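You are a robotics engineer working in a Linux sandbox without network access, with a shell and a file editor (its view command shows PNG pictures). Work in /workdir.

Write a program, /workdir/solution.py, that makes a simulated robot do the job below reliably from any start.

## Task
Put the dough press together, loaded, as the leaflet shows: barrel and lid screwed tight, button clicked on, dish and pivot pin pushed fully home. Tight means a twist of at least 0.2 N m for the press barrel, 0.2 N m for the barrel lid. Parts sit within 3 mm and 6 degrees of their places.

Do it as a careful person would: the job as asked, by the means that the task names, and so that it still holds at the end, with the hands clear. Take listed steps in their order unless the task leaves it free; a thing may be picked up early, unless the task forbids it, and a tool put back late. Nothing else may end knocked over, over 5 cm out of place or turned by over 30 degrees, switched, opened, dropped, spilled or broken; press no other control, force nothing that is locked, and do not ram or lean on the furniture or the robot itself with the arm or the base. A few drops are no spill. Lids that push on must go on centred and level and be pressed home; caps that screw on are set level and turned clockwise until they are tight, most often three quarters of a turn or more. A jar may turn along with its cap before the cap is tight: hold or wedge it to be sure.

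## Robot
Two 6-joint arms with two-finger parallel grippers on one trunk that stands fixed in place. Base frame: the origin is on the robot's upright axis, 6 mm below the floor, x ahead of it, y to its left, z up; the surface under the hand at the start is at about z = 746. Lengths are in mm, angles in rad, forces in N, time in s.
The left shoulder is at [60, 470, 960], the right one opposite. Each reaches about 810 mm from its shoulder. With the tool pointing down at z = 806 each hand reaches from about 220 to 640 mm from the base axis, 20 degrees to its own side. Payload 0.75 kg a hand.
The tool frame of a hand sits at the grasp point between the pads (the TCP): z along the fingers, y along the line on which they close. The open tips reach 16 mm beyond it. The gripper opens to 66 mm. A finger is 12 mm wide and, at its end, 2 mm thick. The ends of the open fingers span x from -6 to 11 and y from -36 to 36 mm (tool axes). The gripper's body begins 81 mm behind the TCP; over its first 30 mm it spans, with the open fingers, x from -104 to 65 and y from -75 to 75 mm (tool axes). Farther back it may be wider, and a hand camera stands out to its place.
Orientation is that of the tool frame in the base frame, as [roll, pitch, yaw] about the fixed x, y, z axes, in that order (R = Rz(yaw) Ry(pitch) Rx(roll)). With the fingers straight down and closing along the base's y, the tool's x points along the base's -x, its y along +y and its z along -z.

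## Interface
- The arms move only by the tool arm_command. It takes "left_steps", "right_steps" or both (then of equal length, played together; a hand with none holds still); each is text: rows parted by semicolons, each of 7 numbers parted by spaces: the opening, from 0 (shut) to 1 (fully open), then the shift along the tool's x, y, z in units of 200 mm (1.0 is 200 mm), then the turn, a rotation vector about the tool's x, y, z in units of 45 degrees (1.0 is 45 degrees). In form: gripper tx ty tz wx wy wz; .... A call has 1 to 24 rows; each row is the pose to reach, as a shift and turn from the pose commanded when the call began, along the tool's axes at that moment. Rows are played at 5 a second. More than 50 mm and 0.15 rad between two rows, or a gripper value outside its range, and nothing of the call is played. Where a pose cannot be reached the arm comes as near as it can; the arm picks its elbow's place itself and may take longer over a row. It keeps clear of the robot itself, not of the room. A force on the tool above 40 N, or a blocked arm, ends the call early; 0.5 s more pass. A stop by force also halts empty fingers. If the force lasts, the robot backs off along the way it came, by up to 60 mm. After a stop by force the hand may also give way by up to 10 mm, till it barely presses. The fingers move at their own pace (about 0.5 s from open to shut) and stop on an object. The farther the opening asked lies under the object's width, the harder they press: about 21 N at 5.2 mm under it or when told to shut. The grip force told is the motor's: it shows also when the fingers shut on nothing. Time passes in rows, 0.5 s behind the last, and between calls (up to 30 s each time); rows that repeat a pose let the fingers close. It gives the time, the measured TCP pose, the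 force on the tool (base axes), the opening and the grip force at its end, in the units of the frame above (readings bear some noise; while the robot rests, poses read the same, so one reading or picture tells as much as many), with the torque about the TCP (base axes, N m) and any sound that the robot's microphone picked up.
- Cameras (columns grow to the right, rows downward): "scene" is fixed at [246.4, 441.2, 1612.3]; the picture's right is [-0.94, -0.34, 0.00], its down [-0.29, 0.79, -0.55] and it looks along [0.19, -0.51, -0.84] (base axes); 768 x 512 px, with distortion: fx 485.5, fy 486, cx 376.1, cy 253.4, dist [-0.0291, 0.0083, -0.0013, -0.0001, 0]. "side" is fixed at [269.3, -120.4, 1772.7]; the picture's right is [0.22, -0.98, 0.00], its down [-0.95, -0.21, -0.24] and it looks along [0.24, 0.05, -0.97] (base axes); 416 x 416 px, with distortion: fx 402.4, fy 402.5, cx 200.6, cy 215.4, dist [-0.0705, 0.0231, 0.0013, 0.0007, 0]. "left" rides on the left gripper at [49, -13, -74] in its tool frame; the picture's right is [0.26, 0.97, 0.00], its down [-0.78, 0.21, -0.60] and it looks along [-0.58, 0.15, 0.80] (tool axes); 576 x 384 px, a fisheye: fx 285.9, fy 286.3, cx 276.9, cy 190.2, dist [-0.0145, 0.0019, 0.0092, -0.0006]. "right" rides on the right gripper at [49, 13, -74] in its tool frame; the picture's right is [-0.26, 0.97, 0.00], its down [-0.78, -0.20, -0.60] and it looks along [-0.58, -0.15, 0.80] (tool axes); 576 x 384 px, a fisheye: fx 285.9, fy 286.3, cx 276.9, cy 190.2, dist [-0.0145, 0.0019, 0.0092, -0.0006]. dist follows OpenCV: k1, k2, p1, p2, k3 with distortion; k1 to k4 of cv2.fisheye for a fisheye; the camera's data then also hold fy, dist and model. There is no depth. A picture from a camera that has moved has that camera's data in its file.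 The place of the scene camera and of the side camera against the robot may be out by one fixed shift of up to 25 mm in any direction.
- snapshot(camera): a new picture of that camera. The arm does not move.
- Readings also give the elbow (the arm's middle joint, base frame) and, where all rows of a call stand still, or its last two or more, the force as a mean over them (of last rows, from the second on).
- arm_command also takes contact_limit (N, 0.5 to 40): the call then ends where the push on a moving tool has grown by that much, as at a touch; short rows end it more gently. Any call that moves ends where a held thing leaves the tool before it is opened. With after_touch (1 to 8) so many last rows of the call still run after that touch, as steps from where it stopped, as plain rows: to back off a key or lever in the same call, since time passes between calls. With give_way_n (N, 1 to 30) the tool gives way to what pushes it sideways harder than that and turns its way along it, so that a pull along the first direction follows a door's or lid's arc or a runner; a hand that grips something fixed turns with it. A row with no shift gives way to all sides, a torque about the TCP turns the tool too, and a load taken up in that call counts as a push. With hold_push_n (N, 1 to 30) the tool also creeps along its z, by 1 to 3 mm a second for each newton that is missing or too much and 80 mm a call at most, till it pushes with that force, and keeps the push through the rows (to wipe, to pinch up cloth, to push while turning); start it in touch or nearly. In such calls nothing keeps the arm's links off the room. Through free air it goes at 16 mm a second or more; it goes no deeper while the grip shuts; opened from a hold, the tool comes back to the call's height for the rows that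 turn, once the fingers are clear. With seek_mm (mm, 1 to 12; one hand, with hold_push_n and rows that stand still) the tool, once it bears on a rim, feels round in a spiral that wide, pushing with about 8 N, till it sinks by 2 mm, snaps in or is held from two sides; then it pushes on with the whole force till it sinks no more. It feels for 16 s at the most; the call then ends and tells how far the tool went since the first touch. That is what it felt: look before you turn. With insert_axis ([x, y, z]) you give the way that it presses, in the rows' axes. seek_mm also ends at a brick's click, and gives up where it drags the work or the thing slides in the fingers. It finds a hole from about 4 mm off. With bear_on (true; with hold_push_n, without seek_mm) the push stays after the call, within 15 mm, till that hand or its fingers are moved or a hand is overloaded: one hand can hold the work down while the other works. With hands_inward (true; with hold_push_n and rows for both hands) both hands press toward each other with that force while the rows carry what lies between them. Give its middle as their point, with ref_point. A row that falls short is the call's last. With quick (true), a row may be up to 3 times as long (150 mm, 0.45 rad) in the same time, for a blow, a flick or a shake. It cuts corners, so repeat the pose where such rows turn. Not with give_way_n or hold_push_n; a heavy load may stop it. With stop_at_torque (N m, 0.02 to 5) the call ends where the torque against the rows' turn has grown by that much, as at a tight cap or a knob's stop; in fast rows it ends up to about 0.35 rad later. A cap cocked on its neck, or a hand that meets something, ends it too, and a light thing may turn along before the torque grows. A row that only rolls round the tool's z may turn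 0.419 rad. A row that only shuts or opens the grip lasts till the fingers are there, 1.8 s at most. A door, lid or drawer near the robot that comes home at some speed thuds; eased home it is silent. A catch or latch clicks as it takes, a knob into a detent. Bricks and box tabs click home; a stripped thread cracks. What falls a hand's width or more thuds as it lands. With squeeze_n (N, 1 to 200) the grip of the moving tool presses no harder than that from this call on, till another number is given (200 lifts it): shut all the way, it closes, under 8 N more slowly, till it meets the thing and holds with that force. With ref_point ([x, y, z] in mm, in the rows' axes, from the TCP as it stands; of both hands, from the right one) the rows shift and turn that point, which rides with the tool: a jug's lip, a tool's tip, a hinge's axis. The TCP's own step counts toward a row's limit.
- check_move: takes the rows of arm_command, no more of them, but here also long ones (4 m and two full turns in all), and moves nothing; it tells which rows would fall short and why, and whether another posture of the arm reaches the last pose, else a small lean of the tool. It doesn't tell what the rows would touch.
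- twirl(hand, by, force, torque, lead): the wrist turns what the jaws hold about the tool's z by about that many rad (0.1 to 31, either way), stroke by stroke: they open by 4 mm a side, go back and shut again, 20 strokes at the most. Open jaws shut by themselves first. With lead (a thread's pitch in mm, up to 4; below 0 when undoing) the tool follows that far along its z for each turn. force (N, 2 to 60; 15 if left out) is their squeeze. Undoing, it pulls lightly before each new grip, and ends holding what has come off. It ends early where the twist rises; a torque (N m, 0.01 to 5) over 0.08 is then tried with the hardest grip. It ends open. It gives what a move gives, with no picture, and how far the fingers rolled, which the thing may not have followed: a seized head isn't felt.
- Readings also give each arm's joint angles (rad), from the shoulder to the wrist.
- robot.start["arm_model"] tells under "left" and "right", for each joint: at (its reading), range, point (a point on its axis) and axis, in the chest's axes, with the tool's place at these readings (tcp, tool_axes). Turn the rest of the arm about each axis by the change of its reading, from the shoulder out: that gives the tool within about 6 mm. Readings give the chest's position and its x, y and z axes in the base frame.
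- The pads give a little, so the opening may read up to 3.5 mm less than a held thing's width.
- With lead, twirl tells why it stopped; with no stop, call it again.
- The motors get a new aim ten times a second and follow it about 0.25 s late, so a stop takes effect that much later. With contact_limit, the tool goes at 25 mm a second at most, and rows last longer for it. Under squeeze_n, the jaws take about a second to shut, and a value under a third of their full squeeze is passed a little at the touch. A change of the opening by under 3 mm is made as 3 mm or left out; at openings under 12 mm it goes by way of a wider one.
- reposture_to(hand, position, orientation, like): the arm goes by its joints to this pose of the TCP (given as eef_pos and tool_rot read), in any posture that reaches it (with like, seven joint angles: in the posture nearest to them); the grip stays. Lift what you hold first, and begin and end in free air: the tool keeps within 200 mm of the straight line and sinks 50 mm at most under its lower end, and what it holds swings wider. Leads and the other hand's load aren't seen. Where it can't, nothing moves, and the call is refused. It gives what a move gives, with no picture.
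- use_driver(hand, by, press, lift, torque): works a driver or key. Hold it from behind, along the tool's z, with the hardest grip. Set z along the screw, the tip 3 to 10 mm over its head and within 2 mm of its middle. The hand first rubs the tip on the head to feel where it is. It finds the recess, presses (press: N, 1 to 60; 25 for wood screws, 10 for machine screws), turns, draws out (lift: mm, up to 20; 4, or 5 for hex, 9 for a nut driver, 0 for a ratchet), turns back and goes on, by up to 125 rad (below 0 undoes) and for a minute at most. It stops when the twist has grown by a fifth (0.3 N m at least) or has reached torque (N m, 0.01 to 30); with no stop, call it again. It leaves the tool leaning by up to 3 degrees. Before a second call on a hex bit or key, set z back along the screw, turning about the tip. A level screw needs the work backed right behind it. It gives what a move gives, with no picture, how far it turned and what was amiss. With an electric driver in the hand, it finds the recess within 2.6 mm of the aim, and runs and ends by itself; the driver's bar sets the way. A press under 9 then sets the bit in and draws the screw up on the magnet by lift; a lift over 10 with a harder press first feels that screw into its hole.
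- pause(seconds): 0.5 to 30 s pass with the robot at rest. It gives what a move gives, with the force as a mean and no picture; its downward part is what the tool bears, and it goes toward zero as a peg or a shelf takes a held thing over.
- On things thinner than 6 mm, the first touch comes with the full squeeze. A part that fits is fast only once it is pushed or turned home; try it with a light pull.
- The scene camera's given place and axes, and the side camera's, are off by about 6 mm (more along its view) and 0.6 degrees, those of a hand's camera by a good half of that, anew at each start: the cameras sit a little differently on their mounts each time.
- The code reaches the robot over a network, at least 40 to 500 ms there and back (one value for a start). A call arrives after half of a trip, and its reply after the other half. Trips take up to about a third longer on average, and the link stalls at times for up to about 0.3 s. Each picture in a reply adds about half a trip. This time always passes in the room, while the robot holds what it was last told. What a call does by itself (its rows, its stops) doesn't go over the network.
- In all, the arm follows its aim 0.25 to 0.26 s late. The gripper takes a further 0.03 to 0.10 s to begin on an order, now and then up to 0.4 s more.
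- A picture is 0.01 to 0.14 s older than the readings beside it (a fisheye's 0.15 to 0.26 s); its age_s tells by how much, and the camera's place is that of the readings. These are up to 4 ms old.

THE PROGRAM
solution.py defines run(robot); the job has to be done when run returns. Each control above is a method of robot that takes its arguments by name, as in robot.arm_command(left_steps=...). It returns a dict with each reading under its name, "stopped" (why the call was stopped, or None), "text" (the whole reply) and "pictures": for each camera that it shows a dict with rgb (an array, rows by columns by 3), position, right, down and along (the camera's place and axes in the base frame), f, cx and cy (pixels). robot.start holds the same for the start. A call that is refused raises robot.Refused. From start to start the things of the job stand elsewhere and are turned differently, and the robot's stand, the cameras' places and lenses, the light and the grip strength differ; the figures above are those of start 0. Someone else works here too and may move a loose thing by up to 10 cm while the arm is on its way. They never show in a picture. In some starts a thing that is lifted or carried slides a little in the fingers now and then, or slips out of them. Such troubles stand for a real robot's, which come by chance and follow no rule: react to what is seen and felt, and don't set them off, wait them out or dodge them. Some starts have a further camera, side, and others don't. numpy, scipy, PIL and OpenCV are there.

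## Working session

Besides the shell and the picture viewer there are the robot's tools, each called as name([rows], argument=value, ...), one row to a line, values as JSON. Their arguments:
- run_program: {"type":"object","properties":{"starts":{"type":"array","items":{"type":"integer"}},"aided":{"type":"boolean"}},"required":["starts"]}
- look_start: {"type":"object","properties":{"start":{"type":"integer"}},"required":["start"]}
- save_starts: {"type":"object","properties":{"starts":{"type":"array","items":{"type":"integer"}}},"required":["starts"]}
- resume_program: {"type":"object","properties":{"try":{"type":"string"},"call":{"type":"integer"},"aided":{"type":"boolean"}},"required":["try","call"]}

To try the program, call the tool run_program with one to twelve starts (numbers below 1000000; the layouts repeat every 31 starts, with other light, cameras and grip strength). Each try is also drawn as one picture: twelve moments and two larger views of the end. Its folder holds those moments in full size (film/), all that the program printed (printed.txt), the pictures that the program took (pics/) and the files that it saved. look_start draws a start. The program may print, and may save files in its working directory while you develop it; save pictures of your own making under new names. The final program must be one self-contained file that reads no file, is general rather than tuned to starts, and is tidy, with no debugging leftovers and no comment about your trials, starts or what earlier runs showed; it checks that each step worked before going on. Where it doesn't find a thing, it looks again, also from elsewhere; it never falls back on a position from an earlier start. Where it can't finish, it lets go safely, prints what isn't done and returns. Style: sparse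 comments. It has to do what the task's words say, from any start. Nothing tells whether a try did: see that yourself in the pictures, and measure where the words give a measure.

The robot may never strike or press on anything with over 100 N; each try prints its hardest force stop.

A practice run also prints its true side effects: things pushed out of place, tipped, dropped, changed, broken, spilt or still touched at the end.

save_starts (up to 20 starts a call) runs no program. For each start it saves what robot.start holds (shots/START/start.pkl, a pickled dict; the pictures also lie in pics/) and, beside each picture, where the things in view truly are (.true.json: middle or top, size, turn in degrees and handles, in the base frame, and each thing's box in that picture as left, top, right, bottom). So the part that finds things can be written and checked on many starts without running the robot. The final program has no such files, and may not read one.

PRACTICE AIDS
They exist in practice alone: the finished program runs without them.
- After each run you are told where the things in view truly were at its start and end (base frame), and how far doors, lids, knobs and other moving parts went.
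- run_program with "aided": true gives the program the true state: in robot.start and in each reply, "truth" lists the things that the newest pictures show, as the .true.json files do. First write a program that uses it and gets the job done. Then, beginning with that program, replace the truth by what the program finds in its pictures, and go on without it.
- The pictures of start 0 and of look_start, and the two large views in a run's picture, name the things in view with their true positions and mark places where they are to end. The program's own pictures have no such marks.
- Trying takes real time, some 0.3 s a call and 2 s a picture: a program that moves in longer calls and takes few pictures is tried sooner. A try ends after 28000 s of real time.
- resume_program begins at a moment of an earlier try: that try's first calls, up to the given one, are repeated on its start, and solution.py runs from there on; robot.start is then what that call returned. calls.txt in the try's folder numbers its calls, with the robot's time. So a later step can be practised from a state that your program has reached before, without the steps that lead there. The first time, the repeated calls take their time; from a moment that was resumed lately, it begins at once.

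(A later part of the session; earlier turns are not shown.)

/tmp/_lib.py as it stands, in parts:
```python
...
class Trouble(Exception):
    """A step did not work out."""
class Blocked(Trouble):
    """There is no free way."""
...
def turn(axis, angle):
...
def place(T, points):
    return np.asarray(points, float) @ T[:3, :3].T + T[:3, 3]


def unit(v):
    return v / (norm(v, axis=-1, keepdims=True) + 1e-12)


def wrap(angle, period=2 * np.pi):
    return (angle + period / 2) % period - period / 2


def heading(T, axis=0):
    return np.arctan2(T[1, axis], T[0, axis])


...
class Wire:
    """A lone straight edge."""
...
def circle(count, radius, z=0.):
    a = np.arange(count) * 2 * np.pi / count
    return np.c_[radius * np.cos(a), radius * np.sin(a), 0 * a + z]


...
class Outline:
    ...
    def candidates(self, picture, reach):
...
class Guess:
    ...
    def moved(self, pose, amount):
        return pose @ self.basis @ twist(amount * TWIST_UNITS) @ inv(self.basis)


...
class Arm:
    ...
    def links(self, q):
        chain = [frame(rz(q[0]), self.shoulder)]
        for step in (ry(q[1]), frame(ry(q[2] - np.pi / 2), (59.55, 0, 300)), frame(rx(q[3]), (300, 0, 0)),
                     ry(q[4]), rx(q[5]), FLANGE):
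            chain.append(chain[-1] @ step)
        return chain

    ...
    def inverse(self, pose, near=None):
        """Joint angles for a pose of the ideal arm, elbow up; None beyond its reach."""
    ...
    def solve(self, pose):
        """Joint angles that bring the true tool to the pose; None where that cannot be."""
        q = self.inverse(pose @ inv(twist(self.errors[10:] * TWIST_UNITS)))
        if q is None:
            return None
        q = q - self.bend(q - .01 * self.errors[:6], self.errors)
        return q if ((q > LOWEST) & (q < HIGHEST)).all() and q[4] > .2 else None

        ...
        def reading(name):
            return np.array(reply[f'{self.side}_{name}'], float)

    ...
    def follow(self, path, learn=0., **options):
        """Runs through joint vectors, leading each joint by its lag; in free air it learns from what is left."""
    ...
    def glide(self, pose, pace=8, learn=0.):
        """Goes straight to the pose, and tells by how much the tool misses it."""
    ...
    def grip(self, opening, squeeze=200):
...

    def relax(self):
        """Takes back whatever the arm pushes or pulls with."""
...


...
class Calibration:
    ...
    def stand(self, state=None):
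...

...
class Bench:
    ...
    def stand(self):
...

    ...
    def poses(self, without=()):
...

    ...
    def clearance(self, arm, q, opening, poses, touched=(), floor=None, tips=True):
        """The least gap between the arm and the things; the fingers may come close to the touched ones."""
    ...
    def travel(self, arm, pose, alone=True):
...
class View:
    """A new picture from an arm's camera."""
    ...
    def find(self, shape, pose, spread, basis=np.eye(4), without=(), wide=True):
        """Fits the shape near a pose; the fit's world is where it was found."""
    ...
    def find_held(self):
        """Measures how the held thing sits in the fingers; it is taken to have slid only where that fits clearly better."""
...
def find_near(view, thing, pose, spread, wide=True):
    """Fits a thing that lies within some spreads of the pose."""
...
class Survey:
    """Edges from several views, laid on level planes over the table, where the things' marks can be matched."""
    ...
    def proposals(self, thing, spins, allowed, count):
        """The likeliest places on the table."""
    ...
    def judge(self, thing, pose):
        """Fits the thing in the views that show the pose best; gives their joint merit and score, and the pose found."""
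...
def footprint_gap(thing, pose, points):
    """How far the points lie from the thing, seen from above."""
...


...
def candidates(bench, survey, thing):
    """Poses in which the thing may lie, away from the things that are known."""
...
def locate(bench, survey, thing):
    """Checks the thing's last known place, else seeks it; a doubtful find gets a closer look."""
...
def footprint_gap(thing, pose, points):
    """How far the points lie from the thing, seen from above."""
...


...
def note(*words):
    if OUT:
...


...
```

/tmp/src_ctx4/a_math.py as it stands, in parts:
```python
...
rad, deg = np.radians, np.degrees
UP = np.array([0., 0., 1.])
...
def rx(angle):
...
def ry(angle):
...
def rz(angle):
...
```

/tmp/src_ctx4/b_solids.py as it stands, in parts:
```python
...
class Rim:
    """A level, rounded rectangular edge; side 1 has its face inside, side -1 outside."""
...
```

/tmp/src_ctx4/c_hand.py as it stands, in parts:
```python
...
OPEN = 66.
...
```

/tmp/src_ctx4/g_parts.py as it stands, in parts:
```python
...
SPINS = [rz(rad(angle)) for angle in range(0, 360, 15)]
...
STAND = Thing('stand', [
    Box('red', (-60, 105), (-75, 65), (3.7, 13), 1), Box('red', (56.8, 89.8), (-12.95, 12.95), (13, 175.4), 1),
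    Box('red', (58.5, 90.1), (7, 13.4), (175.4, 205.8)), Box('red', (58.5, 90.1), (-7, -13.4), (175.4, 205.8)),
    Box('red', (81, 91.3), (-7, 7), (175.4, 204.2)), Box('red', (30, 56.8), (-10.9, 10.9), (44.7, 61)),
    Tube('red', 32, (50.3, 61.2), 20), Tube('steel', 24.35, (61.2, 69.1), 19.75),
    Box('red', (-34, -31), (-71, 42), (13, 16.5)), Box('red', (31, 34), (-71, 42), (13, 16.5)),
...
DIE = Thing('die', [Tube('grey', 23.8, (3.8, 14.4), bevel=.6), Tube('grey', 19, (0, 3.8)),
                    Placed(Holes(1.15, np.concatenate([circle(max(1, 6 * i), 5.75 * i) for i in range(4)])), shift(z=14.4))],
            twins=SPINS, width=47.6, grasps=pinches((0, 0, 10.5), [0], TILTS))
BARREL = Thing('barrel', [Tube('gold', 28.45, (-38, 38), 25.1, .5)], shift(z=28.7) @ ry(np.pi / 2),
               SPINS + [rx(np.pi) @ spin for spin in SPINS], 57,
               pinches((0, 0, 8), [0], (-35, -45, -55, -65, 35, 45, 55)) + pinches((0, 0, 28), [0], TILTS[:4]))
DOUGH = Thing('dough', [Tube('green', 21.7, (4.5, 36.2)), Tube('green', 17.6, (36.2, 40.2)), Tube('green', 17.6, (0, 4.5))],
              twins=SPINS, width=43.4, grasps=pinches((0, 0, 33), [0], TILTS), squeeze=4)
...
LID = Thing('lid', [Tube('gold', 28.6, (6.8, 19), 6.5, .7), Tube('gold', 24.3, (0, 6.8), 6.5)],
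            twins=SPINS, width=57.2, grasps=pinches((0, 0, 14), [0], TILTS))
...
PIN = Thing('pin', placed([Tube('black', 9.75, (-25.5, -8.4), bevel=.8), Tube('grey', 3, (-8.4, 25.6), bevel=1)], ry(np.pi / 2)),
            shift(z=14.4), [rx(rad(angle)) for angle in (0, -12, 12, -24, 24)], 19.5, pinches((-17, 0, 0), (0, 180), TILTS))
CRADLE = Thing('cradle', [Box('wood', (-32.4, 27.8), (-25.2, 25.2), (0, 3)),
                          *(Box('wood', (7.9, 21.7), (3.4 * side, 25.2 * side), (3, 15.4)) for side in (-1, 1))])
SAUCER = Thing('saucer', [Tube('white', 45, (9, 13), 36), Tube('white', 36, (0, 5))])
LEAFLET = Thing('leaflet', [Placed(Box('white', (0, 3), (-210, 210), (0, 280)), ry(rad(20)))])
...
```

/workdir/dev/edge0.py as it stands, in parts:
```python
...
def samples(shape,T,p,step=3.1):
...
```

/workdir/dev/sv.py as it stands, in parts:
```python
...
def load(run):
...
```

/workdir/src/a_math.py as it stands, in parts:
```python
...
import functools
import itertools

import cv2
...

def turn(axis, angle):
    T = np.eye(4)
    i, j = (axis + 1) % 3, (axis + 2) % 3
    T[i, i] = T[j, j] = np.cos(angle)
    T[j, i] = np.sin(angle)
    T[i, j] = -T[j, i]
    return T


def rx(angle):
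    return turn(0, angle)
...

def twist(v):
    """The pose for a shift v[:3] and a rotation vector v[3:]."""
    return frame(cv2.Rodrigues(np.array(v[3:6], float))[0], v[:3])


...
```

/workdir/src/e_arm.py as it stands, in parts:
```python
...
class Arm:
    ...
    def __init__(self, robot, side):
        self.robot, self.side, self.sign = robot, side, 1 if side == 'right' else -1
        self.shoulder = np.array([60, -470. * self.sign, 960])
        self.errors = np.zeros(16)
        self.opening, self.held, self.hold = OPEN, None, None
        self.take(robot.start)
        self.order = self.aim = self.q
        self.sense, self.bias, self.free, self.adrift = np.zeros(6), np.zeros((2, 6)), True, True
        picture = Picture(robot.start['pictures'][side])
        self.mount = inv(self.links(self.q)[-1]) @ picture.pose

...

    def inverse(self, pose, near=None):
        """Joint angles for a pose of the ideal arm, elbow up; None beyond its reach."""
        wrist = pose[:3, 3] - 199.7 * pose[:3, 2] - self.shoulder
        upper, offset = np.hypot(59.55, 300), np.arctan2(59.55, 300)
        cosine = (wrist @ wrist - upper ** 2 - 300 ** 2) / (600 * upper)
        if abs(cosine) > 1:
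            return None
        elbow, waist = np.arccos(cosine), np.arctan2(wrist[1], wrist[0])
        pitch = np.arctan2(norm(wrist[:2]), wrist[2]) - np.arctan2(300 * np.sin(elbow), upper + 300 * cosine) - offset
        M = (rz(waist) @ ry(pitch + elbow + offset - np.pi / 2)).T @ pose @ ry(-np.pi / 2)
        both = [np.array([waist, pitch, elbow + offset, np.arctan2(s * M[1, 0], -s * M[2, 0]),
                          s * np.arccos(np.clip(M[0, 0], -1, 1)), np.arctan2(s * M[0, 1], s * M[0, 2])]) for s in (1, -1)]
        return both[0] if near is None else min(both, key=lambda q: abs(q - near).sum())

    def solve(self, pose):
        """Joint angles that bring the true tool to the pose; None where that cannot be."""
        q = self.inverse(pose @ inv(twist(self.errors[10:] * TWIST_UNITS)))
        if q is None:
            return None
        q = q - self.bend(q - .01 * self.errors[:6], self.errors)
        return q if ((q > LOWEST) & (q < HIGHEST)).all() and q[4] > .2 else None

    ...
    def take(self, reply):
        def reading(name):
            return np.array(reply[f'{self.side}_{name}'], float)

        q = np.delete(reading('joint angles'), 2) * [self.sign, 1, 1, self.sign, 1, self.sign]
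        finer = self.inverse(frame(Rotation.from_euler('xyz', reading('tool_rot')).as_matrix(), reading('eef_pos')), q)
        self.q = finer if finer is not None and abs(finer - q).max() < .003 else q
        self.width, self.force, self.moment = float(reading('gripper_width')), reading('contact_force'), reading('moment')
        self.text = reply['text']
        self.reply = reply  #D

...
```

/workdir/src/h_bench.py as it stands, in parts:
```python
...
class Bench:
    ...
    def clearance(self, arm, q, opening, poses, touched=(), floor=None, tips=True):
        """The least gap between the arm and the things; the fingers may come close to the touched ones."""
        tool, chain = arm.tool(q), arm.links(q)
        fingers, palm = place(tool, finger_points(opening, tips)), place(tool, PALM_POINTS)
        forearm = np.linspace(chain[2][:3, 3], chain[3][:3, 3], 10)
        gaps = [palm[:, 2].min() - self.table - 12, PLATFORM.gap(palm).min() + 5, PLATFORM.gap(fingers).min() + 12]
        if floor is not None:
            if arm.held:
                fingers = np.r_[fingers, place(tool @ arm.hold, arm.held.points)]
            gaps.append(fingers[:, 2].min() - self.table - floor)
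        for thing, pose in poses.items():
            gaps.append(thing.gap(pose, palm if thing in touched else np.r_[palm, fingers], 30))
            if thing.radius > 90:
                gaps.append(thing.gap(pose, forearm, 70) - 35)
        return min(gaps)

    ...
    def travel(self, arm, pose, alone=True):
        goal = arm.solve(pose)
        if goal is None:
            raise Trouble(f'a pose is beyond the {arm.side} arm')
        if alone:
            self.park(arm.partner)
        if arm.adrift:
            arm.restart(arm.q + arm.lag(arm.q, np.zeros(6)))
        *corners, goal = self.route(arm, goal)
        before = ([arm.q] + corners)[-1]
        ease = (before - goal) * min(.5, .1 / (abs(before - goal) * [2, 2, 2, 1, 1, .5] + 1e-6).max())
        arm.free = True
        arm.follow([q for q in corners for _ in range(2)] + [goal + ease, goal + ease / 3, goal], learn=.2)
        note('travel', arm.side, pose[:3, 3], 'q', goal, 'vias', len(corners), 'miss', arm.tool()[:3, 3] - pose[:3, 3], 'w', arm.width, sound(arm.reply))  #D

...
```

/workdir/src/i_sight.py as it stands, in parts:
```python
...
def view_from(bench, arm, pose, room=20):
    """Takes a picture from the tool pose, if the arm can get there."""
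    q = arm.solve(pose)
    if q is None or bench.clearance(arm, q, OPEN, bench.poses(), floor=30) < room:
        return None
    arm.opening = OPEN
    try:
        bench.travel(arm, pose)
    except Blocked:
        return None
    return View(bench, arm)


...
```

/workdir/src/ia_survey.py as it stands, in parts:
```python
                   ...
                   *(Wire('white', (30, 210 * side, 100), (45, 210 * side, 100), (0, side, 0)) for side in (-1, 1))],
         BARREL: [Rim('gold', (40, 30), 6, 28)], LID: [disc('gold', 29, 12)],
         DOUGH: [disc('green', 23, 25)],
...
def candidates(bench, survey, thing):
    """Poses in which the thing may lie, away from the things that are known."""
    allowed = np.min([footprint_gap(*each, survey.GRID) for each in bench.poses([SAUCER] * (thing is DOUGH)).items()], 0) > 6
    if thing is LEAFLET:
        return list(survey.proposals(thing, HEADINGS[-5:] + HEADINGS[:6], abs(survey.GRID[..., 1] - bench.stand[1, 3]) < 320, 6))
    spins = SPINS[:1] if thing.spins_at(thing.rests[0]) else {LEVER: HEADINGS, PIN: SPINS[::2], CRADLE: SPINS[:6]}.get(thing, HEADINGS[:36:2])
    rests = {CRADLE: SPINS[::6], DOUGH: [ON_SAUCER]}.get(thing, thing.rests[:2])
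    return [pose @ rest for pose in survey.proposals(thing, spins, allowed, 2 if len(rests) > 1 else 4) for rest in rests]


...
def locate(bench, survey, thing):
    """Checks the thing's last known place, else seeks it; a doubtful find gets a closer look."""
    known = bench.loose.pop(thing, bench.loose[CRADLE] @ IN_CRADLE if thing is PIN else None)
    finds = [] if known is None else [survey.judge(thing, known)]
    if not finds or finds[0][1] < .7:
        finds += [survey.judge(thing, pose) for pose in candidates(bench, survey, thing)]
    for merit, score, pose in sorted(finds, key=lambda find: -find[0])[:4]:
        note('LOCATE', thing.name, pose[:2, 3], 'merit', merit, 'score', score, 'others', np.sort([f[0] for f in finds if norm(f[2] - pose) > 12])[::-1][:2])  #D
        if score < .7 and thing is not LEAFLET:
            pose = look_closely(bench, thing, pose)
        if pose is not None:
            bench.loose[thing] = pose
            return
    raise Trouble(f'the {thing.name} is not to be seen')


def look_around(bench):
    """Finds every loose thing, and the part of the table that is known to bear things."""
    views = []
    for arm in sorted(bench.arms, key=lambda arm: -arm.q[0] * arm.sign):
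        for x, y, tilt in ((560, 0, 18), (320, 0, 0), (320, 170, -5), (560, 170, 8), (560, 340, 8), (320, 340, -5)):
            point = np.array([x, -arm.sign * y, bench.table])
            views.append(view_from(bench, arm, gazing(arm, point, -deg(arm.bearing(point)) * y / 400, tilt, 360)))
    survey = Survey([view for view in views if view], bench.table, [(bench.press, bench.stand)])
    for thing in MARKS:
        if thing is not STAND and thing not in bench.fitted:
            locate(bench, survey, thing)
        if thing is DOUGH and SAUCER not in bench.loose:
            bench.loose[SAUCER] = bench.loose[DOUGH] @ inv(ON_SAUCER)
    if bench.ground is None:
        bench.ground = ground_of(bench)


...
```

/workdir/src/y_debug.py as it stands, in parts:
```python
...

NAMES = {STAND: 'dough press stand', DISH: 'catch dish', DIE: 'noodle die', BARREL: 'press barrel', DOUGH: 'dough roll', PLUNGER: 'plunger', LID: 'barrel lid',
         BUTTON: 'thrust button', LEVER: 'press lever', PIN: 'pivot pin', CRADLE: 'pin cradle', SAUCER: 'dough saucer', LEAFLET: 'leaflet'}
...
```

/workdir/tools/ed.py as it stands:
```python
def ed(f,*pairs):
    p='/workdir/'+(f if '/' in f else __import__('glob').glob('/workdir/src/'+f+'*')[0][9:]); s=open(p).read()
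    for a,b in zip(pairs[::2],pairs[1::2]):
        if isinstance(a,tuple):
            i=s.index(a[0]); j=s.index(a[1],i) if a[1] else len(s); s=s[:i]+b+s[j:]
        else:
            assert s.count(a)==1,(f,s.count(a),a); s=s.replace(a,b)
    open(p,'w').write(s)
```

View /workdir/v/m.png

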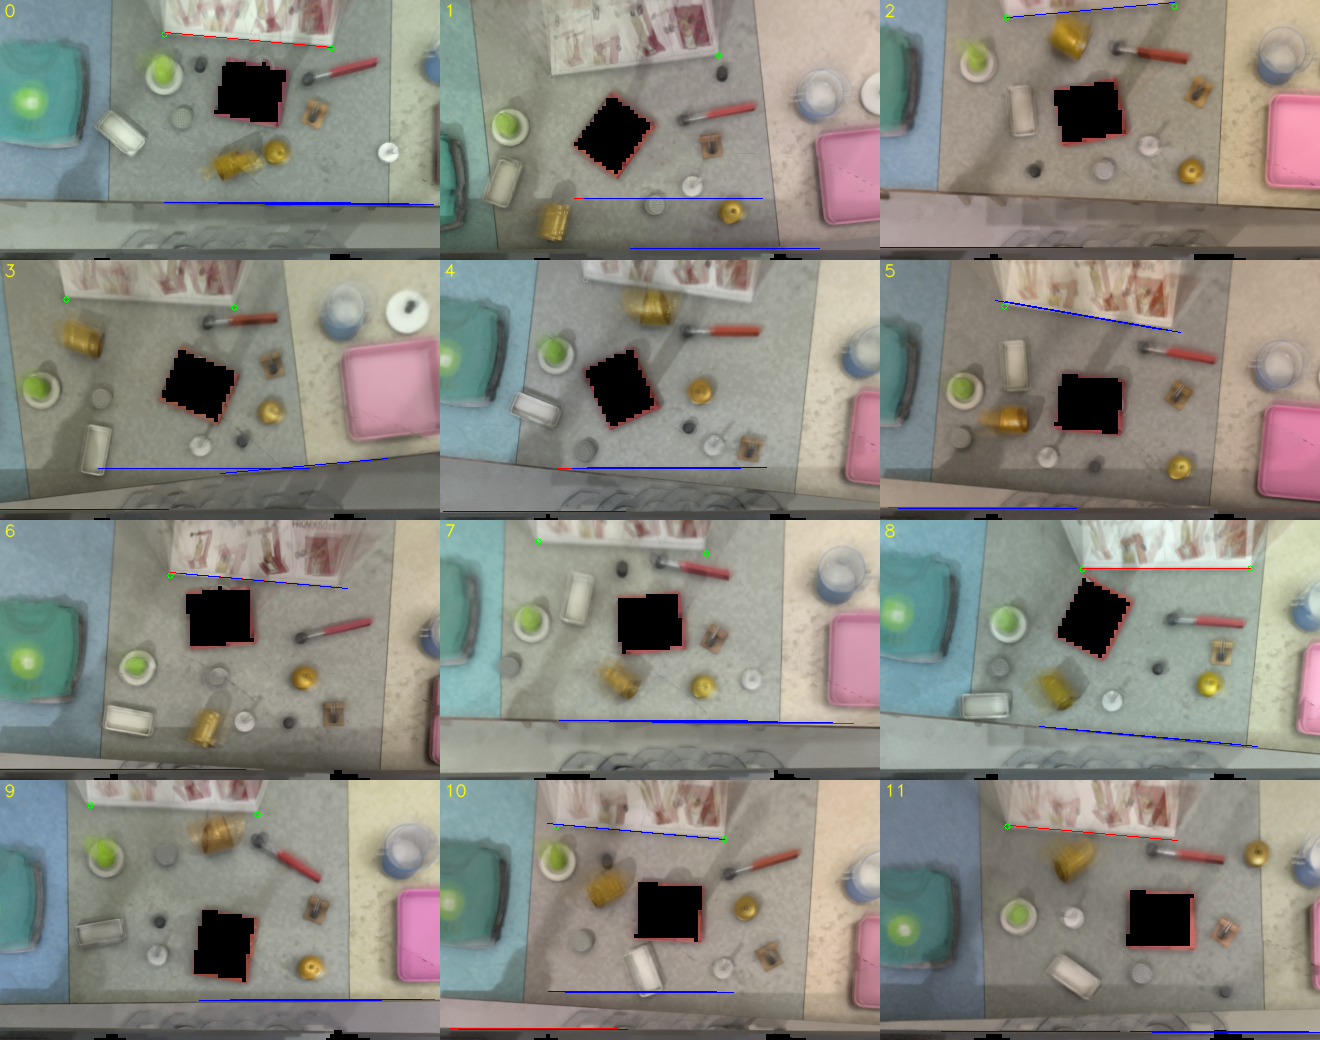

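```bash
cd /workdir && python3 - <<'EOF'
import sys; sys.path.insert(0,'tools')
from ed import ed
ed('ia_',"""        return list(survey.proposals(thing, HEADINGS[-5:] + HEADINGS[:6], abs(survey.GRID[..., 1] - bench.stand[1, 3]) < 320, 6))""",
"""        behind = survey.GRID[..., 0] > max(bench.stand[0, 3] + 40, 480)
        return list(survey.proposals(thing, [rz(rad(angle)) for angle in np.arange(-24, 24, 1.5)], behind, 4))""",
"""                   *(Wire('white', (30, 210 * side, 100), (45, 210 * side, 100), (0, side, 0)) for side in (-1, 1))],""",
"""                   *(Wire('white', (.36 * z, 210 * side, z), (.36 * z + 12, 210 * side, z), (0, side, 0))
                     for side in (-1, 1) for z in (5, 16, 50, 100))],""")
EOF
python3 dev/t_detect.py
```

```text
 1 |lea  4 0 85 70/49|bar  2 0 90 58/14|lid  2 0 92 59/26|dou  1 0 94 61/17|lev  4 1 83 62/46|cra  2 0 86 56/25|dis  0 0 74 53/23|die  2 0 84 51/15|plu  1 0 87 58/22|but  5 0 99 68/21|pin  2 3 83 55/-- 11
 0 |lea  2 1 76 61/53|bar  1 0 95 63/16|lid  1 0 95 64/29|dou  1 0 91 61/19|lev  1 1 83 62/48|cra  1 1 89 58/21|dis  0 1 74 58/39|die  1 0 94 60/17|plu  2 0 87 59/21|but  1 0 99 68/25|pin  0 2 86 53/-- 11
 2 |lea  6 1 80 61/41|bar22150 34 24/23|lid  2 0 95 63/25|dou  6 0 91 57/16|lev  3 1 87 64/49|cra  2 1 90 58/.3|dis  4 1 80 57/24|die  1 0 70 37/15|plu  3 0 86 58/18|but  1 0 98 66/23|pin  2 2 90 55/-- 11
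 3 |lea 37 1 63 52/38|bar  0 0 80 52/15|lid  1 0 94 60/26|dou  1 0 94 61/12|lev  0 0 79 56/46|cra  2 1 80 49/05|dis  2 0 72 53/23|die  1 0 74 48/15|plu  1 0 87 59/23|but  2 0 97 61/26|pin  2 1 84 48/-- 11
 4 |lea  1 0 78 63/45|bar 2476 27 18/18|lid  1 0 93 61/25|dou  5 0 95 63/.1|lev  2 0 80 59/47|cra  2 1 84 56/.2|dis  5 1 71 53/32|die  1 0 50 30/18|plu  4 0 87 57/19|but  2 0 97 65/25|pin  2 1 81 53/-- 12
 5 |lea  2 1 75 62/45|bar  3 0 81 48/15|lid  3 0 82 54/25|dou  1 0 88 54/11|lev  2 0 82 59/47|cra  2 0 88 56/15|dis  2 0 78 53/.2|die  1 0 34 21/16|plu  1 0 87 57/19|but  1 0 87 49/.3|pin  2 1 81 47/-- 11
 6 |lea  4 0 69 53/47|bar  2 0 89 59/16|lid  1 0 98 63/22|dou  1 0 94 62/16|lev  2 0 84 61/49|cra  1 0 86 54/14|dis  2 0 83 60/18|die  1 0 70 40/17|plu  1 0 92 64/18|but  2 0 99 66/24|pin  2 3 84 50/-- 12
 7 |lea 12 0 63 52/.5|bar  2 1 83 56/21|lid  1 0 93 61/22|dou  6 0 90 59/16|lev  3 0 80 60/44|cra  2 1 84 54/23|dis  3 0 73 48/26|die  5 0 52 31/15|plu  4 0 81 53/.2|but  2 0 98 61/27|pin  2 3 85 50/-- 11
 8 |lea 21 0 62 54/53|bar  3 0 93 64/18|lid  2 0 95 63/.2|dou  0 0 91 56/19|lev  2 0 82 61/49|cra  2 1 88 57/21|dis  2 0 73 51/16|die  2 0 40 24/17|plu  2 0 88 60/.2|but  2 0 99 67/28|pin  3 2 84 52/-- 12
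 9 |lea  4 0 62 49/45|bar  1 1 85 58/19|lid  0 0 93 62/25|dou  4 0 95 63/12|lev  1 1 82 61/45|cra  1 2 89 58/23|dis  6 0 76 50/19|die  4 0 59 32/16|plu  1 0 80 53/21|but  2 0 97 68/28|pin  1 2 85 51/-- 12
10 |lea  5 0 73 56/45|bar  1 0 91 59/18|lid  2 0 98 64/24|dou  2 0 92 62/14|lev  2 1 80 60/48|cra  3 1 88 54/--|dis  3 0 77 57/24|die  2 0 34 22/14|plu  3 0 88 58/19|but  1 0 94 58/26|pin  1 1 88 54/-- 12
11 |lea  2 1 75 62/44|bar  1 0 83 54/18|lid  2 0 97 63/28|dou  3 0 91 59/13|lev  2 1 76 55/47|cra  3 0 86 55/17|dis  3 1 72 51/.2|die  1 0 62 33/14|plu  3 0 83 55/17|but  1 0 92 54/22|pin  3 2 86 52/-- 11
```

```bash
cd /workdir && cat > dev/t_leaf.py <<'EOF'
import sys; sys.path.insert(0,'/workdir/dev')
from sv import *
from multiprocessing import Pool
def one(n):
    b,V,P=load(f'024_start{n}')
    s=Survey([v for v in V[4:] if not v.nf],b.table,[(STAND.shape,b.stand)]); out=f'{n} '
    for M in ([Rim('gold', (40, 30), 6, 28)],[Rim('gold', (38+d, 28+d), 6+d, 28) for d in (0,5,10)],[Rim('gold', (38+d, 28+d), 6+d, 28) for d in (0,5,10,15)]):
        MARKS[BARREL]=M
        out+=' | '+' '.join('%3.0f/%2.0f'%(norm((p-P[BARREL])[:2,3]),abs(deg(wrap(heading(p@inv(P[BARREL])),np.pi)))) for p in candidates(b,s,BARREL)[::2])
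    out+=' || '
    for p in candidates(b,s,LEAFLET):
        m,sc,q=s.judge(LEAFLET,p); out+=' %4.0f>%4.0f %.2f'%((inv(P[LEAFLET])@p)[1,3],(inv(P[LEAFLET])@q)[1,3],m)
    print(out)
with Pool(2) as p: p.map(one,range(12),1)
EOF
python3 dev/t_leaf.py
```

```text
1  |   3/ 4  31/ 4 |   4/ 4 250/16 |   4/ 4 252/24 ||    -3>  -3 0.70  -28> -22 0.49   22>  21 0.39   47>  48 0.42
2  |  14/90 223/50 |   7/10 252/40 |   7/10 254/40 ||     1>  -2 0.61   26>  -2 0.54  -24>  -3 0.54   51>  69 0.41
4  |  12/83 523/ 7 |   3/ 7 528/ 7 |   3/ 3 522/83 ||     1>   1 0.63   26>  26 0.44  -24>   0 0.63  -59> -47 0.45
6  |   1/ 2 462/78 |   1/ 2 464/68 | 456/12   3/ 2 ||    -0>   1 0.53  -25> -29 0.43   25>   4 0.53   50>  49 0.47
8  |   1/ 4 433/46 |   5/ 4 429/44 |   7/ 4 428/44 ||    -1>  -2 0.53  -26> -20 0.54   24>  -2 0.53   49>  50 0.52
10  |   1/ 2 373/38 |   1/ 2 377/52 |   3/ 2 378/52 ||    -1>   1 0.52   24>  34 0.45  -26>  -5 0.56   49>  43 0.40
```

```bash
cd /workdir && sed -i 's/    print(out)/    print(out,flush=True)/' dev/t_leaf.py && python3 dev/t_leaf.py
```

```text
0  |   2/ 4 509/36 |   2/ 4 505/54 |   2/ 4 502/64 ||    -2>   1 0.61   23>  25 0.53  -27> -32 0.52  -60> -39 0.43
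1  |   3/ 4  31/ 4 |   4/ 4 250/16 |   4/ 4 252/24 ||    -3>  -3 0.70  -28> -22 0.49   22>  21 0.39   47>  48 0.42
2  |  14/90 223/50 |   7/10 252/40 |   7/10 254/40 ||     1>  -2 0.61   26>  -2 0.54  -24>  -3 0.54   51>  69 0.41
3  |  12/ 0  15/ 0 |   8/ 0 172/80 |   6/10 172/70 ||    -1> -11 0.33   24>  -7 0.34  -28> -37 0.52  -73> -80 0.38
4  |  12/83 523/ 7 |   3/ 7 528/ 7 |   3/ 3 522/83 ||     1>   1 0.63   26>  26 0.44  -24>   0 0.63  -59> -47 0.45
5  |   3/ 3  27/ 7 |   3/ 3 156/ 3 |   5/ 3 154/ 3 ||    -2>  -2 0.62   23>  -1 0.58  -27>  -6 0.61   48>  49 0.45
6  |   1/ 2 462/78 |   1/ 2 464/68 | 456/12   3/ 2 ||    -0>   1 0.53  -25> -29 0.43   25>   4 0.53   50>  49 0.47
7  |   2/ 0  23/ 0 |   2/ 0 286/40 |   2/ 0 285/50 ||     1>   5 0.49   26>   0 0.50  -24> -12 0.52   51>  47 0.42
8  |   1/ 4 433/46 |   5/ 4 429/44 |   7/ 4 428/44 ||    -1>  -2 0.53  -26> -20 0.54   24>  -2 0.53   49>  50 0.52
9  |   3/15 284/85 |   5/ 5 513/15 |   5/ 5 507/15 ||     0>   5 0.47   25>  16 0.45   50>  50 0.41  -25>   4 0.49
10  |   1/ 2 373/38 |   1/ 2 377/52 |   3/ 2 378/52 ||    -1>   1 0.52   24>  34 0.45  -26>  -5 0.56   49>  43 0.40
11  | 429/47   2/ 3 |   0/ 3 436/53 |   5/ 7 436/53 ||    -2>  -0 0.56  -27>  -4 0.59  -77> -86 0.44   23>   1 0.62
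```

```bash
cd /workdir && python3 - <<'EOF'
import sys; sys.path.insert(0,'tools')
from ed import ed
ed('a_',('def turn(axis','def rx'),'''def turn(axis, angle):
    T = np.zeros(np.shape(angle) + (4, 4))
    i, j, sine = (axis + 1) % 3, (axis + 2) % 3, np.sin(angle)
    T[..., axis, axis] = T[..., 3, 3] = 1
    T[..., i, i] = T[..., j, j] = np.cos(angle)
    T[..., j, i], T[..., i, j] = sine, -sine
    return T


''','def twist(v):','''def moved(poses, by):
    """The poses, shifted along the base's axes."""
    return poses + (np.asarray(by, float) @ np.eye(3, 4))[..., None] * np.eye(4)[3]


def twist(v):''','import itertools\n','import heapq\nimport itertools\n')
ed('e_',('    def inverse(','    def solve('),'''    def inverse(self, poses, flip=1):
        """Joint angles for poses of the ideal arm, elbow up; not numbers beyond its reach."""
        wrist = poses[..., :3, 3] - 199.7 * poses[..., :3, 2] - self.shoulder
        x, y, z = wrist[..., 0], wrist[..., 1], wrist[..., 2]
        upper, offset = np.hypot(59.55, 300), np.arctan2(59.55, 300)
        cosine = (x * x + y * y + z * z - upper ** 2 - 300 ** 2) / (600 * upper)
        elbow, waist = np.arccos(np.where(abs(cosine) < 1, cosine, np.nan)), np.arctan2(y, x)
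        pitch = np.arctan2(np.hypot(x, y), z) - np.arctan2(300 * np.sin(elbow), upper + 300 * cosine) - offset
        M = flip * ry(np.pi / 2 - pitch - elbow - offset) @ rz(-waist) @ poses @ ry(-np.pi / 2)
        return np.stack([waist, pitch, elbow + offset, np.arctan2(M[..., 1, 0], -M[..., 2, 0]),
                         flip * np.arccos(np.clip(flip * M[..., 0, 0], -1, 1)), np.arctan2(M[..., 0, 1], M[..., 0, 2])], -1)

''','''        if q is None:
            return None
        q = q - self.bend''','        q = q - self.bend',
"reading('eef_pos')), q)","reading('eef_pos')), np.sign(q[4]))","finer is not None and ","")
ed('h_','''        tool, chain = arm.tool(q), arm.links(q)
''','''        if q is None:
            return -np.inf
        tool, chain = arm.tool(q), arm.links(q)
''','''        arm.free = True
        arm.follow([q for q in corners for _ in range(2)] + [goal + ease, goal + ease / 3, goal], learn=.2)
''','''        arm.free, arm.haven = True, None
        arm.follow([q for q in corners for _ in range(2)] + [goal + ease, goal + ease / 3, goal], learn=.2)
        arm.haven = pose
''')
ed('e_',"self.opening, self.held, self.hold = OPEN, None, None","self.opening, self.held, self.hold, self.grasp, self.haven = OPEN, None, None, None, None")
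ed('i_','''    q = arm.solve(pose)
    if q is None or bench.clearance(arm, q, OPEN''','''    if bench.clearance(arm, arm.solve(pose), OPEN''')
ed('ia_',"BARREL: [Rim('gold', (40, 30), 6, 28)], LID","BARREL: [Rim('gold', (38 + more, 28 + more), 6 + more, 28) for more in (0, 5, 10)], LID",
('    if thing is LEAFLET:\n        behind','    spins = SPINS[:1]'),'',"2 if len(rests) > 1 else 4","4 - len(rests) // 2",
" and thing is not LEAFLET:",":",
('''    for thing in MARKS:
        if thing is not STAND''','''        if thing is DOUGH and'''),'''    if LEAFLET not in bench.loose:
        behind = survey.GRID[..., 0] > max(bench.stand[0, 3] + 40, 480)
        bench.loose[LEAFLET], = survey.proposals(LEAFLET, rz(rad(np.arange(-24, 24, 1.5))), behind, 1)
    for thing in MARKS:
        if thing not in (STAND, LEAFLET, *bench.fitted):
            locate(bench, survey, thing)
''')
ed('y_',"NAMES = {","NAMES = {")
EOF
cat > src/j_handling.py <<'EOF'
# ---------------------------------------------------------------- picking up and setting down

HOVER = 45
HOLDERS = {DOUGH: SAUCER, PIN: CRADLE}


def above(tools, height=HOVER):
    """Tool poses raised along their pads."""
    return moved(tools, unit(UP - tools[..., :3, 1] * tools[..., 2:3, 1]) * height)


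def strain(arm, tools):
    """How awkward each tool pose is for the arm; infinite without a margin to its limits."""
    q = arm.inverse(tools) - .01 * arm.errors[:6]
    within = ((q > [-2.9, -1.7, .58, -2.9, .28, -2.85]) & (q < [2.9, 1.16, 2.9, 2.9, 2.08, 2.85])).all(-1)
    within &= (tools[..., 2, 2] < -.4) & (abs(tools[..., 2, 1]) < .55)
    over = np.maximum(abs(q[..., 2:]) * [-1, 1, -1, 1] + [.95, -.8, .6, -2.3], 0) ** 2 @ [6, 1, 5, 2]
    leaning = np.arccos(np.minimum(-tools[..., 2, 2], 1)) ** 2 + 8 * tools[..., 2, 1] ** 2
    return np.where(within, leaning + over + .05 * abs(q[..., 5]), np.inf)


def best_tool(bench, arm, thing, grasp, poses, way=None):
    """The cost and the tool pose that suit the grasp best, for the thing in any of the poses; way holds offsets to pass."""
    tools, obstacles, best = np.array(poses) @ grasp, bench.poses([thing]), (np.inf, None)
    passed = np.array([tools, above(tools)]) if way is None else moved(tools, way[:, None])
    costs, touched = strain(arm, passed).max(0), [thing, HOLDERS.get(thing), *bench.fitted]
    for i in np.argsort(costs):
        if costs[i] >= best[0]:
            break
        on_table = way is None and tools[i, 2, 3] < bench.table + 60
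        gap = min(bench.clearance(arm, arm.solve(tool), thing.opening, {**obstacles, thing: tool @ inv(grasp)}, touched, tips=on_table)
                  for tool in passed[:, i])
        cost = costs[i] + 2 * max(1 - gap / 16, 0) ** 2
        if gap > 3 and cost < best[0]:
            best = cost, tools[i]
    return best


def grips(bench, thing, pose, grasps=None):
    """All ways to take the thing at the pose, as cost, arm, grasp and tool pose; the cheapest first."""
    found = []
    for arm, grasp in itertools.product(bench.arms, grasps or thing.grasps):
        cost, tool = best_tool(bench, arm, thing, grasp, pose @ thing.twins)
        if tool is not None:
            found.append((cost, arm, grasp, tool))
    return sorted(found, key=first)


def take_hold(bench, thing, arm, grasp, tool):
    """Looks closely and grips; gives the tool pose."""
    arm.opening = OPEN
    bench.travel(arm, above(tool))
    for height in (HOVER - 6, HOVER - 12):
        planned = bench.loose[thing]
        fit = find_near(View(bench, arm), thing, planned, 6)
        if fit.score < .5:
            raise Trouble(f'the {thing.name} is not where it was')
        bench.loose[thing], change = fit.world, (fit.world - planned)[:3, 3]
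        tool = moved(tool, change) if thing.spins_at(planned) else fit.world @ inv(planned) @ tool
        arm.glide(above(tool, height), 4, .6)
        if norm(change) < 8:
            break
    arm.opening = thing.opening
    arm.glide(above(tool, 8), 8, .6)
    arm.glide(tool, 4, .1)
    arm.grip(0, thing.squeeze)
    if not thing.fills(arm.width):
        raise Trouble(f'the grip missed the {thing.name}')
    arm.hold, arm.grasp = inv(grasp), grasp
    if thing is DIE:
        arm.hold = arm.hold @ rz(heading(inv(tool @ arm.hold) @ fit.world))
    return tool


def pick(bench, thing, arm, grasp, tool):
    tool = take_hold(bench, thing, arm, grasp, tool)
    arm.held = thing
    del bench.loose[thing]
    arm.glide(above(tool), 10, .5)
    View(bench, arm).find_held()


def release(arm, opening, way=None):
    """Eases off, opens and draws back."""
    arm.relax()
    arm.grip(min(OPEN, max(opening, arm.width + 8)))
    arm.held, tool = None, arm.tool()
    for share in (1, .6, .3):
        arm.haven = above(tool, share * HOVER) if way is None else moved(tool, share * way)
        if arm.solve(arm.haven) is not None:
            arm.glide(arm.haven, 10, .3)
            return


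def carrying(arm, pose):
    """The tool pose that brings the held thing to the pose."""
    return pose @ rz(heading(arm.grasp @ arm.hold) if arm.held.twins is SPINS else 0) @ inv(arm.hold)


def set_down(bench, arm, pose):
    thing, tool = arm.held, carrying(arm, pose)
    bench.travel(arm, shift(z=HOVER) @ tool)
    arm.glide(shift(z=8) @ tool, 10, .6)
    for depth in (3, 6, 9):
        if arm.glide(shift(z=-depth) @ tool, 3)[2] > 1.5:
            break
    bench.loose[thing] = tool @ arm.hold
    release(arm, thing.opening)


def room_around(things, points):
    return np.min([footprint_gap(thing, pose, points).min(-1) for thing, pose in things], axis=0)


def free_spots(bench, thing, zones, towards):
    """Poses on the table in which the thing keeps clear of the others and of the zones; near and roomy ones first."""
    grid, spots = np.array(list(itertools.product(range(250, 620, 15), range(-330, 430, 15), [bench.table]))), []
    for rest in thing.rests:
        for pose in (SPINS[:1] if thing.spins_at(rest) else SPINS[::2]) @ rest:
            corners = place(pose, thing.points)
            points = grid[:, None] + corners[np.unique((corners[:, :2] / 12).round(), axis=0, return_index=True)[1]]
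            room = room_around([*bench.poses([thing]).items(), *zones], points)
            costs = norm(grid[:, :2] - towards, axis=1) + 5 * np.maximum(38 - room, 0)
            costs[(room < 14) | (bench.ground.gap(points).max(1) > 8)] = np.inf
            while costs.min() < np.inf:
                spots.append((costs.min(), moved(pose, grid[costs.argmin()])))
                costs[norm(grid - grid[costs.argmin()], axis=1) < 28] = np.inf
    return [pose for _, pose in sorted(spots, key=first)]


def find_spot(bench, thing, takes, zones, towards, onward=lambda arm, grasp: 0):
    """Chooses a grip and a free spot from which the thing can be taken up again; onward prices that next grip."""
    plans = []
    for rank, spot in enumerate(free_spots(bench, thing, zones, towards)[:300]):
        puts = [(best_tool(bench, take[1], thing, take[2], spot @ thing.twins), take) for take in takes[:8]]
        cost, goal, take = min(((cost + take[0], goal, take) for (cost, goal), take in puts), key=first)
        if cost < np.inf:
            grasps = [grasp for grasp in thing.grasps if min(onward(arm, grasp) for arm in bench.arms) < np.inf]
            cost += min((grip[0] + onward(*grip[1:3]) for grip in grips(bench, thing, spot, grasps)), default=np.inf)
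        if cost < np.inf:
            plans.append((cost + .15 * len(plans), take, goal @ inv(take[2])))
            if min(map(first, plans)) < 1.5 + .5 * len(plans):
                break
    if not plans:
        raise Blocked(f'no place to move the {thing.name} to')
    note('ASIDE', thing.name, min(plans, key=first)[1][1].side, '->', min(plans, key=first)[2][:3, 3], 'cost', min(plans, key=first)[0], 'tried', rank)  #D
    return min(plans, key=first)[1:]


def set_aside(bench, thing, *wishes):
    takes = grips(bench, thing, bench.loose[thing])
    if not takes:
        raise Blocked(f'the {thing.name} is out of reach')
    (_, arm, grasp, tool), spot = find_spot(bench, thing, takes, *wishes)
    pick(bench, thing, arm, grasp, tool)
    set_down(bench, arm, spot)


def draw_nearer(bench, thing):
    """Slides a thing out from where it cannot be lifted."""
    pose, others = bench.loose[thing], bench.poses([thing]).items()
    points, plans = place(pose, thing.points), []
    takes, need = grips(bench, thing, pose, thing.drags)[:6], min(12, room_around(others, points) - 1)
    for step in np.concatenate([circle(12, length) for length in (35, 70, 110)]) if takes else ():
        if room_around(others, points + np.linspace(0, step, 8)[1:, None]).min() > need:
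            later = min([grip[0] for grip in grips(bench, thing, moved(pose, step))] + [20 + step[0] / 10])
            for _, arm, grasp, tool in takes:
                cost = sum(best_tool(bench, arm, thing, grasp, [moved(tool @ inv(grasp), step * share)])[0] for share in (0, .5, 1))
                plans.append((cost / 3 + later + (2 * abs(step @ tool[:3, 1]) + norm(step)) / 150, arm, grasp, tool, step))
    cost, arm, grasp, tool, step = min(plans, key=first, default=[np.inf] * 5)
    if cost == np.inf:
        raise Blocked(f'the {thing.name} is out of reach')
    note('DRAW', thing.name, arm.side, step, 'cost', cost)  #D
    tool = take_hold(bench, thing, arm, grasp, tool)
    miss = arm.glide(moved(tool, step + UP), 6)
    bench.loose[thing] = moved(bench.loose[thing], step + miss * [1, 1, 0])
    release(arm, thing.opening)
EOF
python3 - <<'EOF'
import sys; sys.path.insert(0,'/workdir/tools')
from ed import ed
ed('a_','def shift(','''def first(option):
    return option[0]


def shift(''')
ed('g_',"SPINS = [rz(rad(angle)) for angle in range(0, 360, 15)]","SPINS = rz(rad(np.arange(0, 360, 15)))",
"[rx(rad(angle)) for angle in (0, -12, 12, -24, 24)]","rx(rad([0, -12, 12, -24, 24]))",
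"    def spins_at(","""    def fills(self, width):
        return -(10 if self.squeeze < 10 else 5) < width - self.width < 4

    def spins_at(""")
ed('ia_',"HEADINGS = [rz(rad(angle)) for angle in range(0, 360, 5)]","HEADINGS = rz(rad(np.arange(0, 360, 5)))",
"        first, *others = sorted(self.views, key=showing, reverse=True)[:3]\n        fits = [find_near(first,","        best, *others = sorted(self.views, key=showing, reverse=True)[:3]\n        fits = [find_near(best,",
"sorted(finds, key=lambda find: -find[0])","sorted(finds, key=first, reverse=True)")
ed('b_',"first, n = unit(np.cross(view, [.1, .9, .2]))","across, n = unit(np.cross(view, [.1, .9, .2]))","np.outer(np.cos(a), first) + np.outer(np.sin(a), np.cross(view, first))","np.outer(np.cos(a), across) + np.outer(np.sin(a), np.cross(view, across))")
ed('e_',"for first in range(0, len(rows), 24):","for start in range(0, len(rows), 24):","rows[first:first + 24]","rows[start:start + 24]")
ed('h_',"for first in range(4) for q in samples[first::4]","for start in range(4) for q in samples[start::4]")
EOF
grep -n "first" src/*.py | grep -v key=first | head -20
```

```text
src/a_math.py:35:def first(option):
src/b_solids.py:3:# hit(eye, rays, shrink) gives the ray parameter of the first hit; gap(points) a distance.
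src/g_parts.py:9:    """rests are its poses on the table, the usual one first; twins are the turns that leave it the same.
src/j_handling.py:40:    """All ways to take the thing at the pose, as cost, arm, grasp and tool pose; the cheapest first."""
src/j_handling.py:116:    """Poses on the table in which the thing keeps clear of the others and of the zones; near and roomy ones first."""
src/j_handling.py:142:            if min(map(first, plans)) < 1.5 + .5 * len(plans):
src/l_steps.py:8:    """Picks the thing up with a grasp that suits its seat, setting it aside first if there is none.
src/l_steps.py:40:    """Brings the held thing to rest just over where it first meets the press; gives the seated tool pose."""
```

```bash
cd /workdir && python3 - <<'EOF'
import pickle
lg=pickle.load(open('runs/020_start9/log.pkl','rb'))
for l in lg:
    if l[0]=='move' and 'snap' in l[5]['text']: print(l[5].keys()); print(l[5]['text'])
EOF
grep -n -A3 -B12 "snap" runs/020_start9/out.txt | cut -c1-200 | head -50; grep -E "feed|FED|TRUE pin|TRUE lever" runs/023_start9/out.txt | cut -c1-160 | tail -32; grep -E "stroke|stopped|more" runs/019_start9/out.txt | cut -c1-220 | head -30
```

```text
dict_keys(['stopped', 'text', 't', 'left_eef_pos', 'left_tool_rot', 'left_contact_force', 'left_moment', 'left_gripper_width', 'left_finger_force', 'left_joint angles', 'left_elbow', 'right_eef_pos', 'right_tool_rot', 'right_contact_force', 'right_moment', 'right_gripper_width', 'right_finger_force', 'right_joint angles', 'right_elbow', "left joints allow a turn about the tool's z of", 'chest position', 'chest axes', 'heard', 'truth'])
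t: 957.1
left_eef_pos: [404.8, 44.7, 932.2]
left_tool_rot: [3.098, 0.173, 2.131]
left_contact_force: [-1.5, 2.9, 19.0]
left_moment: [0.24, 0.3, 0.09]
left_gripper_width: 27.0
left_finger_force: 28.5
left_joint angles: [0.899, 0.59, 0.0, 1.14, -0.024, 1.236, -0.103]
left_elbow: [195.1, 300.8, 1175.9]
right_eef_pos: [361.7, -98.9, 935.0]
right_tool_rot: [3.128, 1.204, -1.867]
right_contact_force: [1.0, 1.0, 3.8]
right_moment: [-0.02, 0.0, 0.05]
right_gripper_width: 65.5
right_finger_force: 0.1
right_joint angles: [0.656, 0.225, 0.0, 2.231, 2.143, 0.716, -2.531]
right_elbow: [158.9, -394.0, 1239.1]
left joints allow a turn about the tool's z of: [2.967, -3.142]
chest position: [-0.4, 0.1, 959.9]
chest axes: [[1.0, 0.0, 0.0004], [0.0, 1.0, -0.0002], [-0.0004, 0.0002, 1.0]]
heard: snap
39-521 glide left [401.75  36.38 935.84] miss [0.57 0.03 1.71] [-0.24  0.1   0.08] F [ 1.5 -3.   8.6] [0.21 0.17 0.01] w 27.00 
40-521 TRUE button [  1.4   1.2 177. ] yaw -45 tilt 1 [168. 185.]
41-521 TRUE plunger [  0.1   0.6 147. ] yaw 29 tilt 2 [117. 176.]
42-522 glide left [401.75  36.38 932.84] miss [0.7  0.24 2.51] [-0.24  0.09  0.04] F [ 1.7 -3.  10. ] [ 0.23  0.16 -0.04] w 27.00 
43-522 TRUE button [  1.4   1.2 175. ] yaw -45 tilt 1 [166. 183.]
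44-522 TRUE plunger [  0.1   0.6 145. ] yaw 29 tilt 1 [116. 174.]
45-523 glide left [401.75  36.38 929.84] miss [0.81 0.25 4.62] [-0.33  0.04  0.17] F [-1.   0.6 10.4] [0.21 0.2  0.03] w 27.00 
46-523 TRUE button [  1.4   1.2 174. ] yaw -45 tilt 1 [165. 182.]
47-523 TRUE plunger [  0.1   0.6 144. ] yaw 30 tilt 1 [115. 173.]
48-524 glide left [401.75  36.38 925.84] miss [0.73 0.16 7.63] [-0.42 -0.02  0.19] F [-1.9  0.6 14.4] [0.28 0.26 0.  ] w 27.00 
49-524 TRUE button [  1.4   1.2 173. ] yaw -45 tilt 2 [164. 181.]
50-524 TRUE plunger [  0.1   0.6 143. ] yaw 30 tilt 1 [114. 172.]
51:525 glide left [401.75  36.38 921.84] miss [ 1.16 -0.62 11.27] [-0.76 -0.23  0.39] F [-1.5  2.9 19. ] [0.24 0.3  0.09] w 27.00 heard: snap
52-525 TRUE button [  1.    0.3 173. ] yaw -46 tilt 2 [164. 182.]
53-525 TRUE plunger [  0.1   0.6 144. ] yaw 29 tilt 1 [115. 174.]
54-526 glide left [401.75  36.38 917.84] miss [ 1.91 -1.78 13.73] [-1.24 -0.54  0.43] F [-0.3 -0.9 18.5] [ 0.2   0.13 -0.01] w 26.60 
574 TRUE pin [260.9  -6.7  61. ] yaw -38 tilt 89 [49. 74.]
578 TRUE pin [ 71.1 -48.2 194. ] yaw 0 tilt 87 [181. 208.]
580 TRUE pin [ 72.4 -44.4 193. ] yaw 0 tilt 88 [180. 206.]
582 TRUE pin [ 72.8 -40.3 193. ] yaw 0 tilt 88 [180. 206.]
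585 feed 31.71 [-0.06  0.18 -1.2 ] [0. 0. 0.]
585 TRUE pin [ 71.8 -36.8 193. ] yaw 0 tilt 88 [179. 206.]
586 feed 28.84 [-0.03  0.1  -0.64] [0. 0. 0.]
586 TRUE pin [ 71.9 -33.6 193. ] yaw -1 tilt 88 [180. 206.]
587 feed 25.39 [-0.02  0.07 -0.92] [0. 0. 0.]
587 TRUE pin [ 71.9 -30.5 193. ] yaw -1 tilt 88 [180. 206.]
588 feed 22.43 [-0.06  0.19 -1.15] [0. 0. 0.]
588 TRUE pin [ 71.9 -27.3 193. ] yaw -1 tilt 88 [180. 206.]
589 feed 18.63 [-0.09  0.28 -0.97] [0. 0. 0.]
589 TRUE pin [ 71.3 -22.9 193. ] yaw 0 tilt 88 [180. 206.]
590 feed 14.53 [-0.2   0.59 -1.01] [0. 0. 0.]
590 TRUE pin [ 71.4 -19.7 193. ] yaw 0 tilt 88 [180. 206.]
591 feed 11.92 [-0.18  0.54 -1.06] [0. 0. 0.]
591 TRUE pin [ 71.4 -16.6 193. ] yaw 0 tilt 88 [180. 206.]
592 feed 9.23 [-0.25  0.76 -1.15] [0. 0. 0.]
592 TRUE pin [ 71.4 -13.4 193. ] yaw -1 tilt 88 [180. 206.]
593 feed 5.69 [-0.22  0.67 -1.  ] [0. 0. 0.]
593 TRUE pin [ 71.5 -10.2 193. ] yaw -1 tilt 88 [180. 206.]
594 feed 2.70 [-0.19  0.58 -0.74] [0. 0. 0.]
594 TRUE pin [ 71.5  -7.1 193. ] yaw -1 tilt 88 [180. 206.]
595 feed 0.59 [-0.21  0.62 -0.72] [0. 0. 0.]
595 TRUE pin [ 70.9  -5.8 193. ] yaw -1 tilt 88 [180. 206.]
596 feed -0.30 [-0.19  0.58 -0.78] [0. 0. 0.]
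596 TRUE pin [ 71.2  -4.8 193. ] yaw -1 tilt 88 [180. 206.]
596 FED True
596 TRUE lever [-16.7   1.1 193. ] yaw 0 tilt 1 [178. 208.]
601 TRUE pin [ 71.2  -4.8 193. ] yaw -1 tilt 88 [180. 206.]
601 TRUE lever [-16.7   1.1 193. ] yaw 0 tilt 1 [178. 208.]
321 ===== screw_more
331 STOP stopped in row 3 (left hand): the torque grew by the amount asked; the commanded pose is now the measured one
331 stopped 6.59 [ 0.02  0.34 -0.39] 56.20
332 more 6.53 0.03 [ 0.1  -0.1  -0.01] 56.20 
333 more 6.62 0.06 [ 0.39 -0.15  0.39] 56.20 
334 more 8.34 0.06 [-0.16 -0.24  0.37] 56.20 
335 more 9.11 0.08 [-0.08 -0.19  0.58] 56.20 
341 CHECKPOINT screw_more 616.00
445 stroke 80.13 [0.16 0.11 0.07]
450 stroke 80.06 [0.21 0.52 0.04]
455 stroke 80.29 [0.07 0.17 0.07]
460 stroke 80.22 [0.22 0.24 0.07]
465 stroke 80.50 [-0.13  0.05  0.05]
470 stroke 80.26 [-0.13 -0.02  0.07]
475 stroke 80.54 [0.24 0.03 0.08]
480 stroke 80.25 [0.1  0.11 0.04]
485 STOP stopped in row 15 (left hand): the torque grew by the amount asked; the commanded pose is now the measured one
485 stopped 74.86 [ 0.32  0.2  -0.3 ] 55.60
486 more 74.92 0.03 [ 0.16  0.04 -0.03] 55.60 
487 more 75.46 0.05 [ 0.16 -0.06  0.34] 55.60 
488 more 76.89 0.05 [-0.24 -0.26  0.33] 55.60 
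489 more 78.61 0.05 [0.26 0.07 0.39] 55.60 
490 more 80.66 0.05 [ 0.24 -0.04  0.42] 55.60 
```

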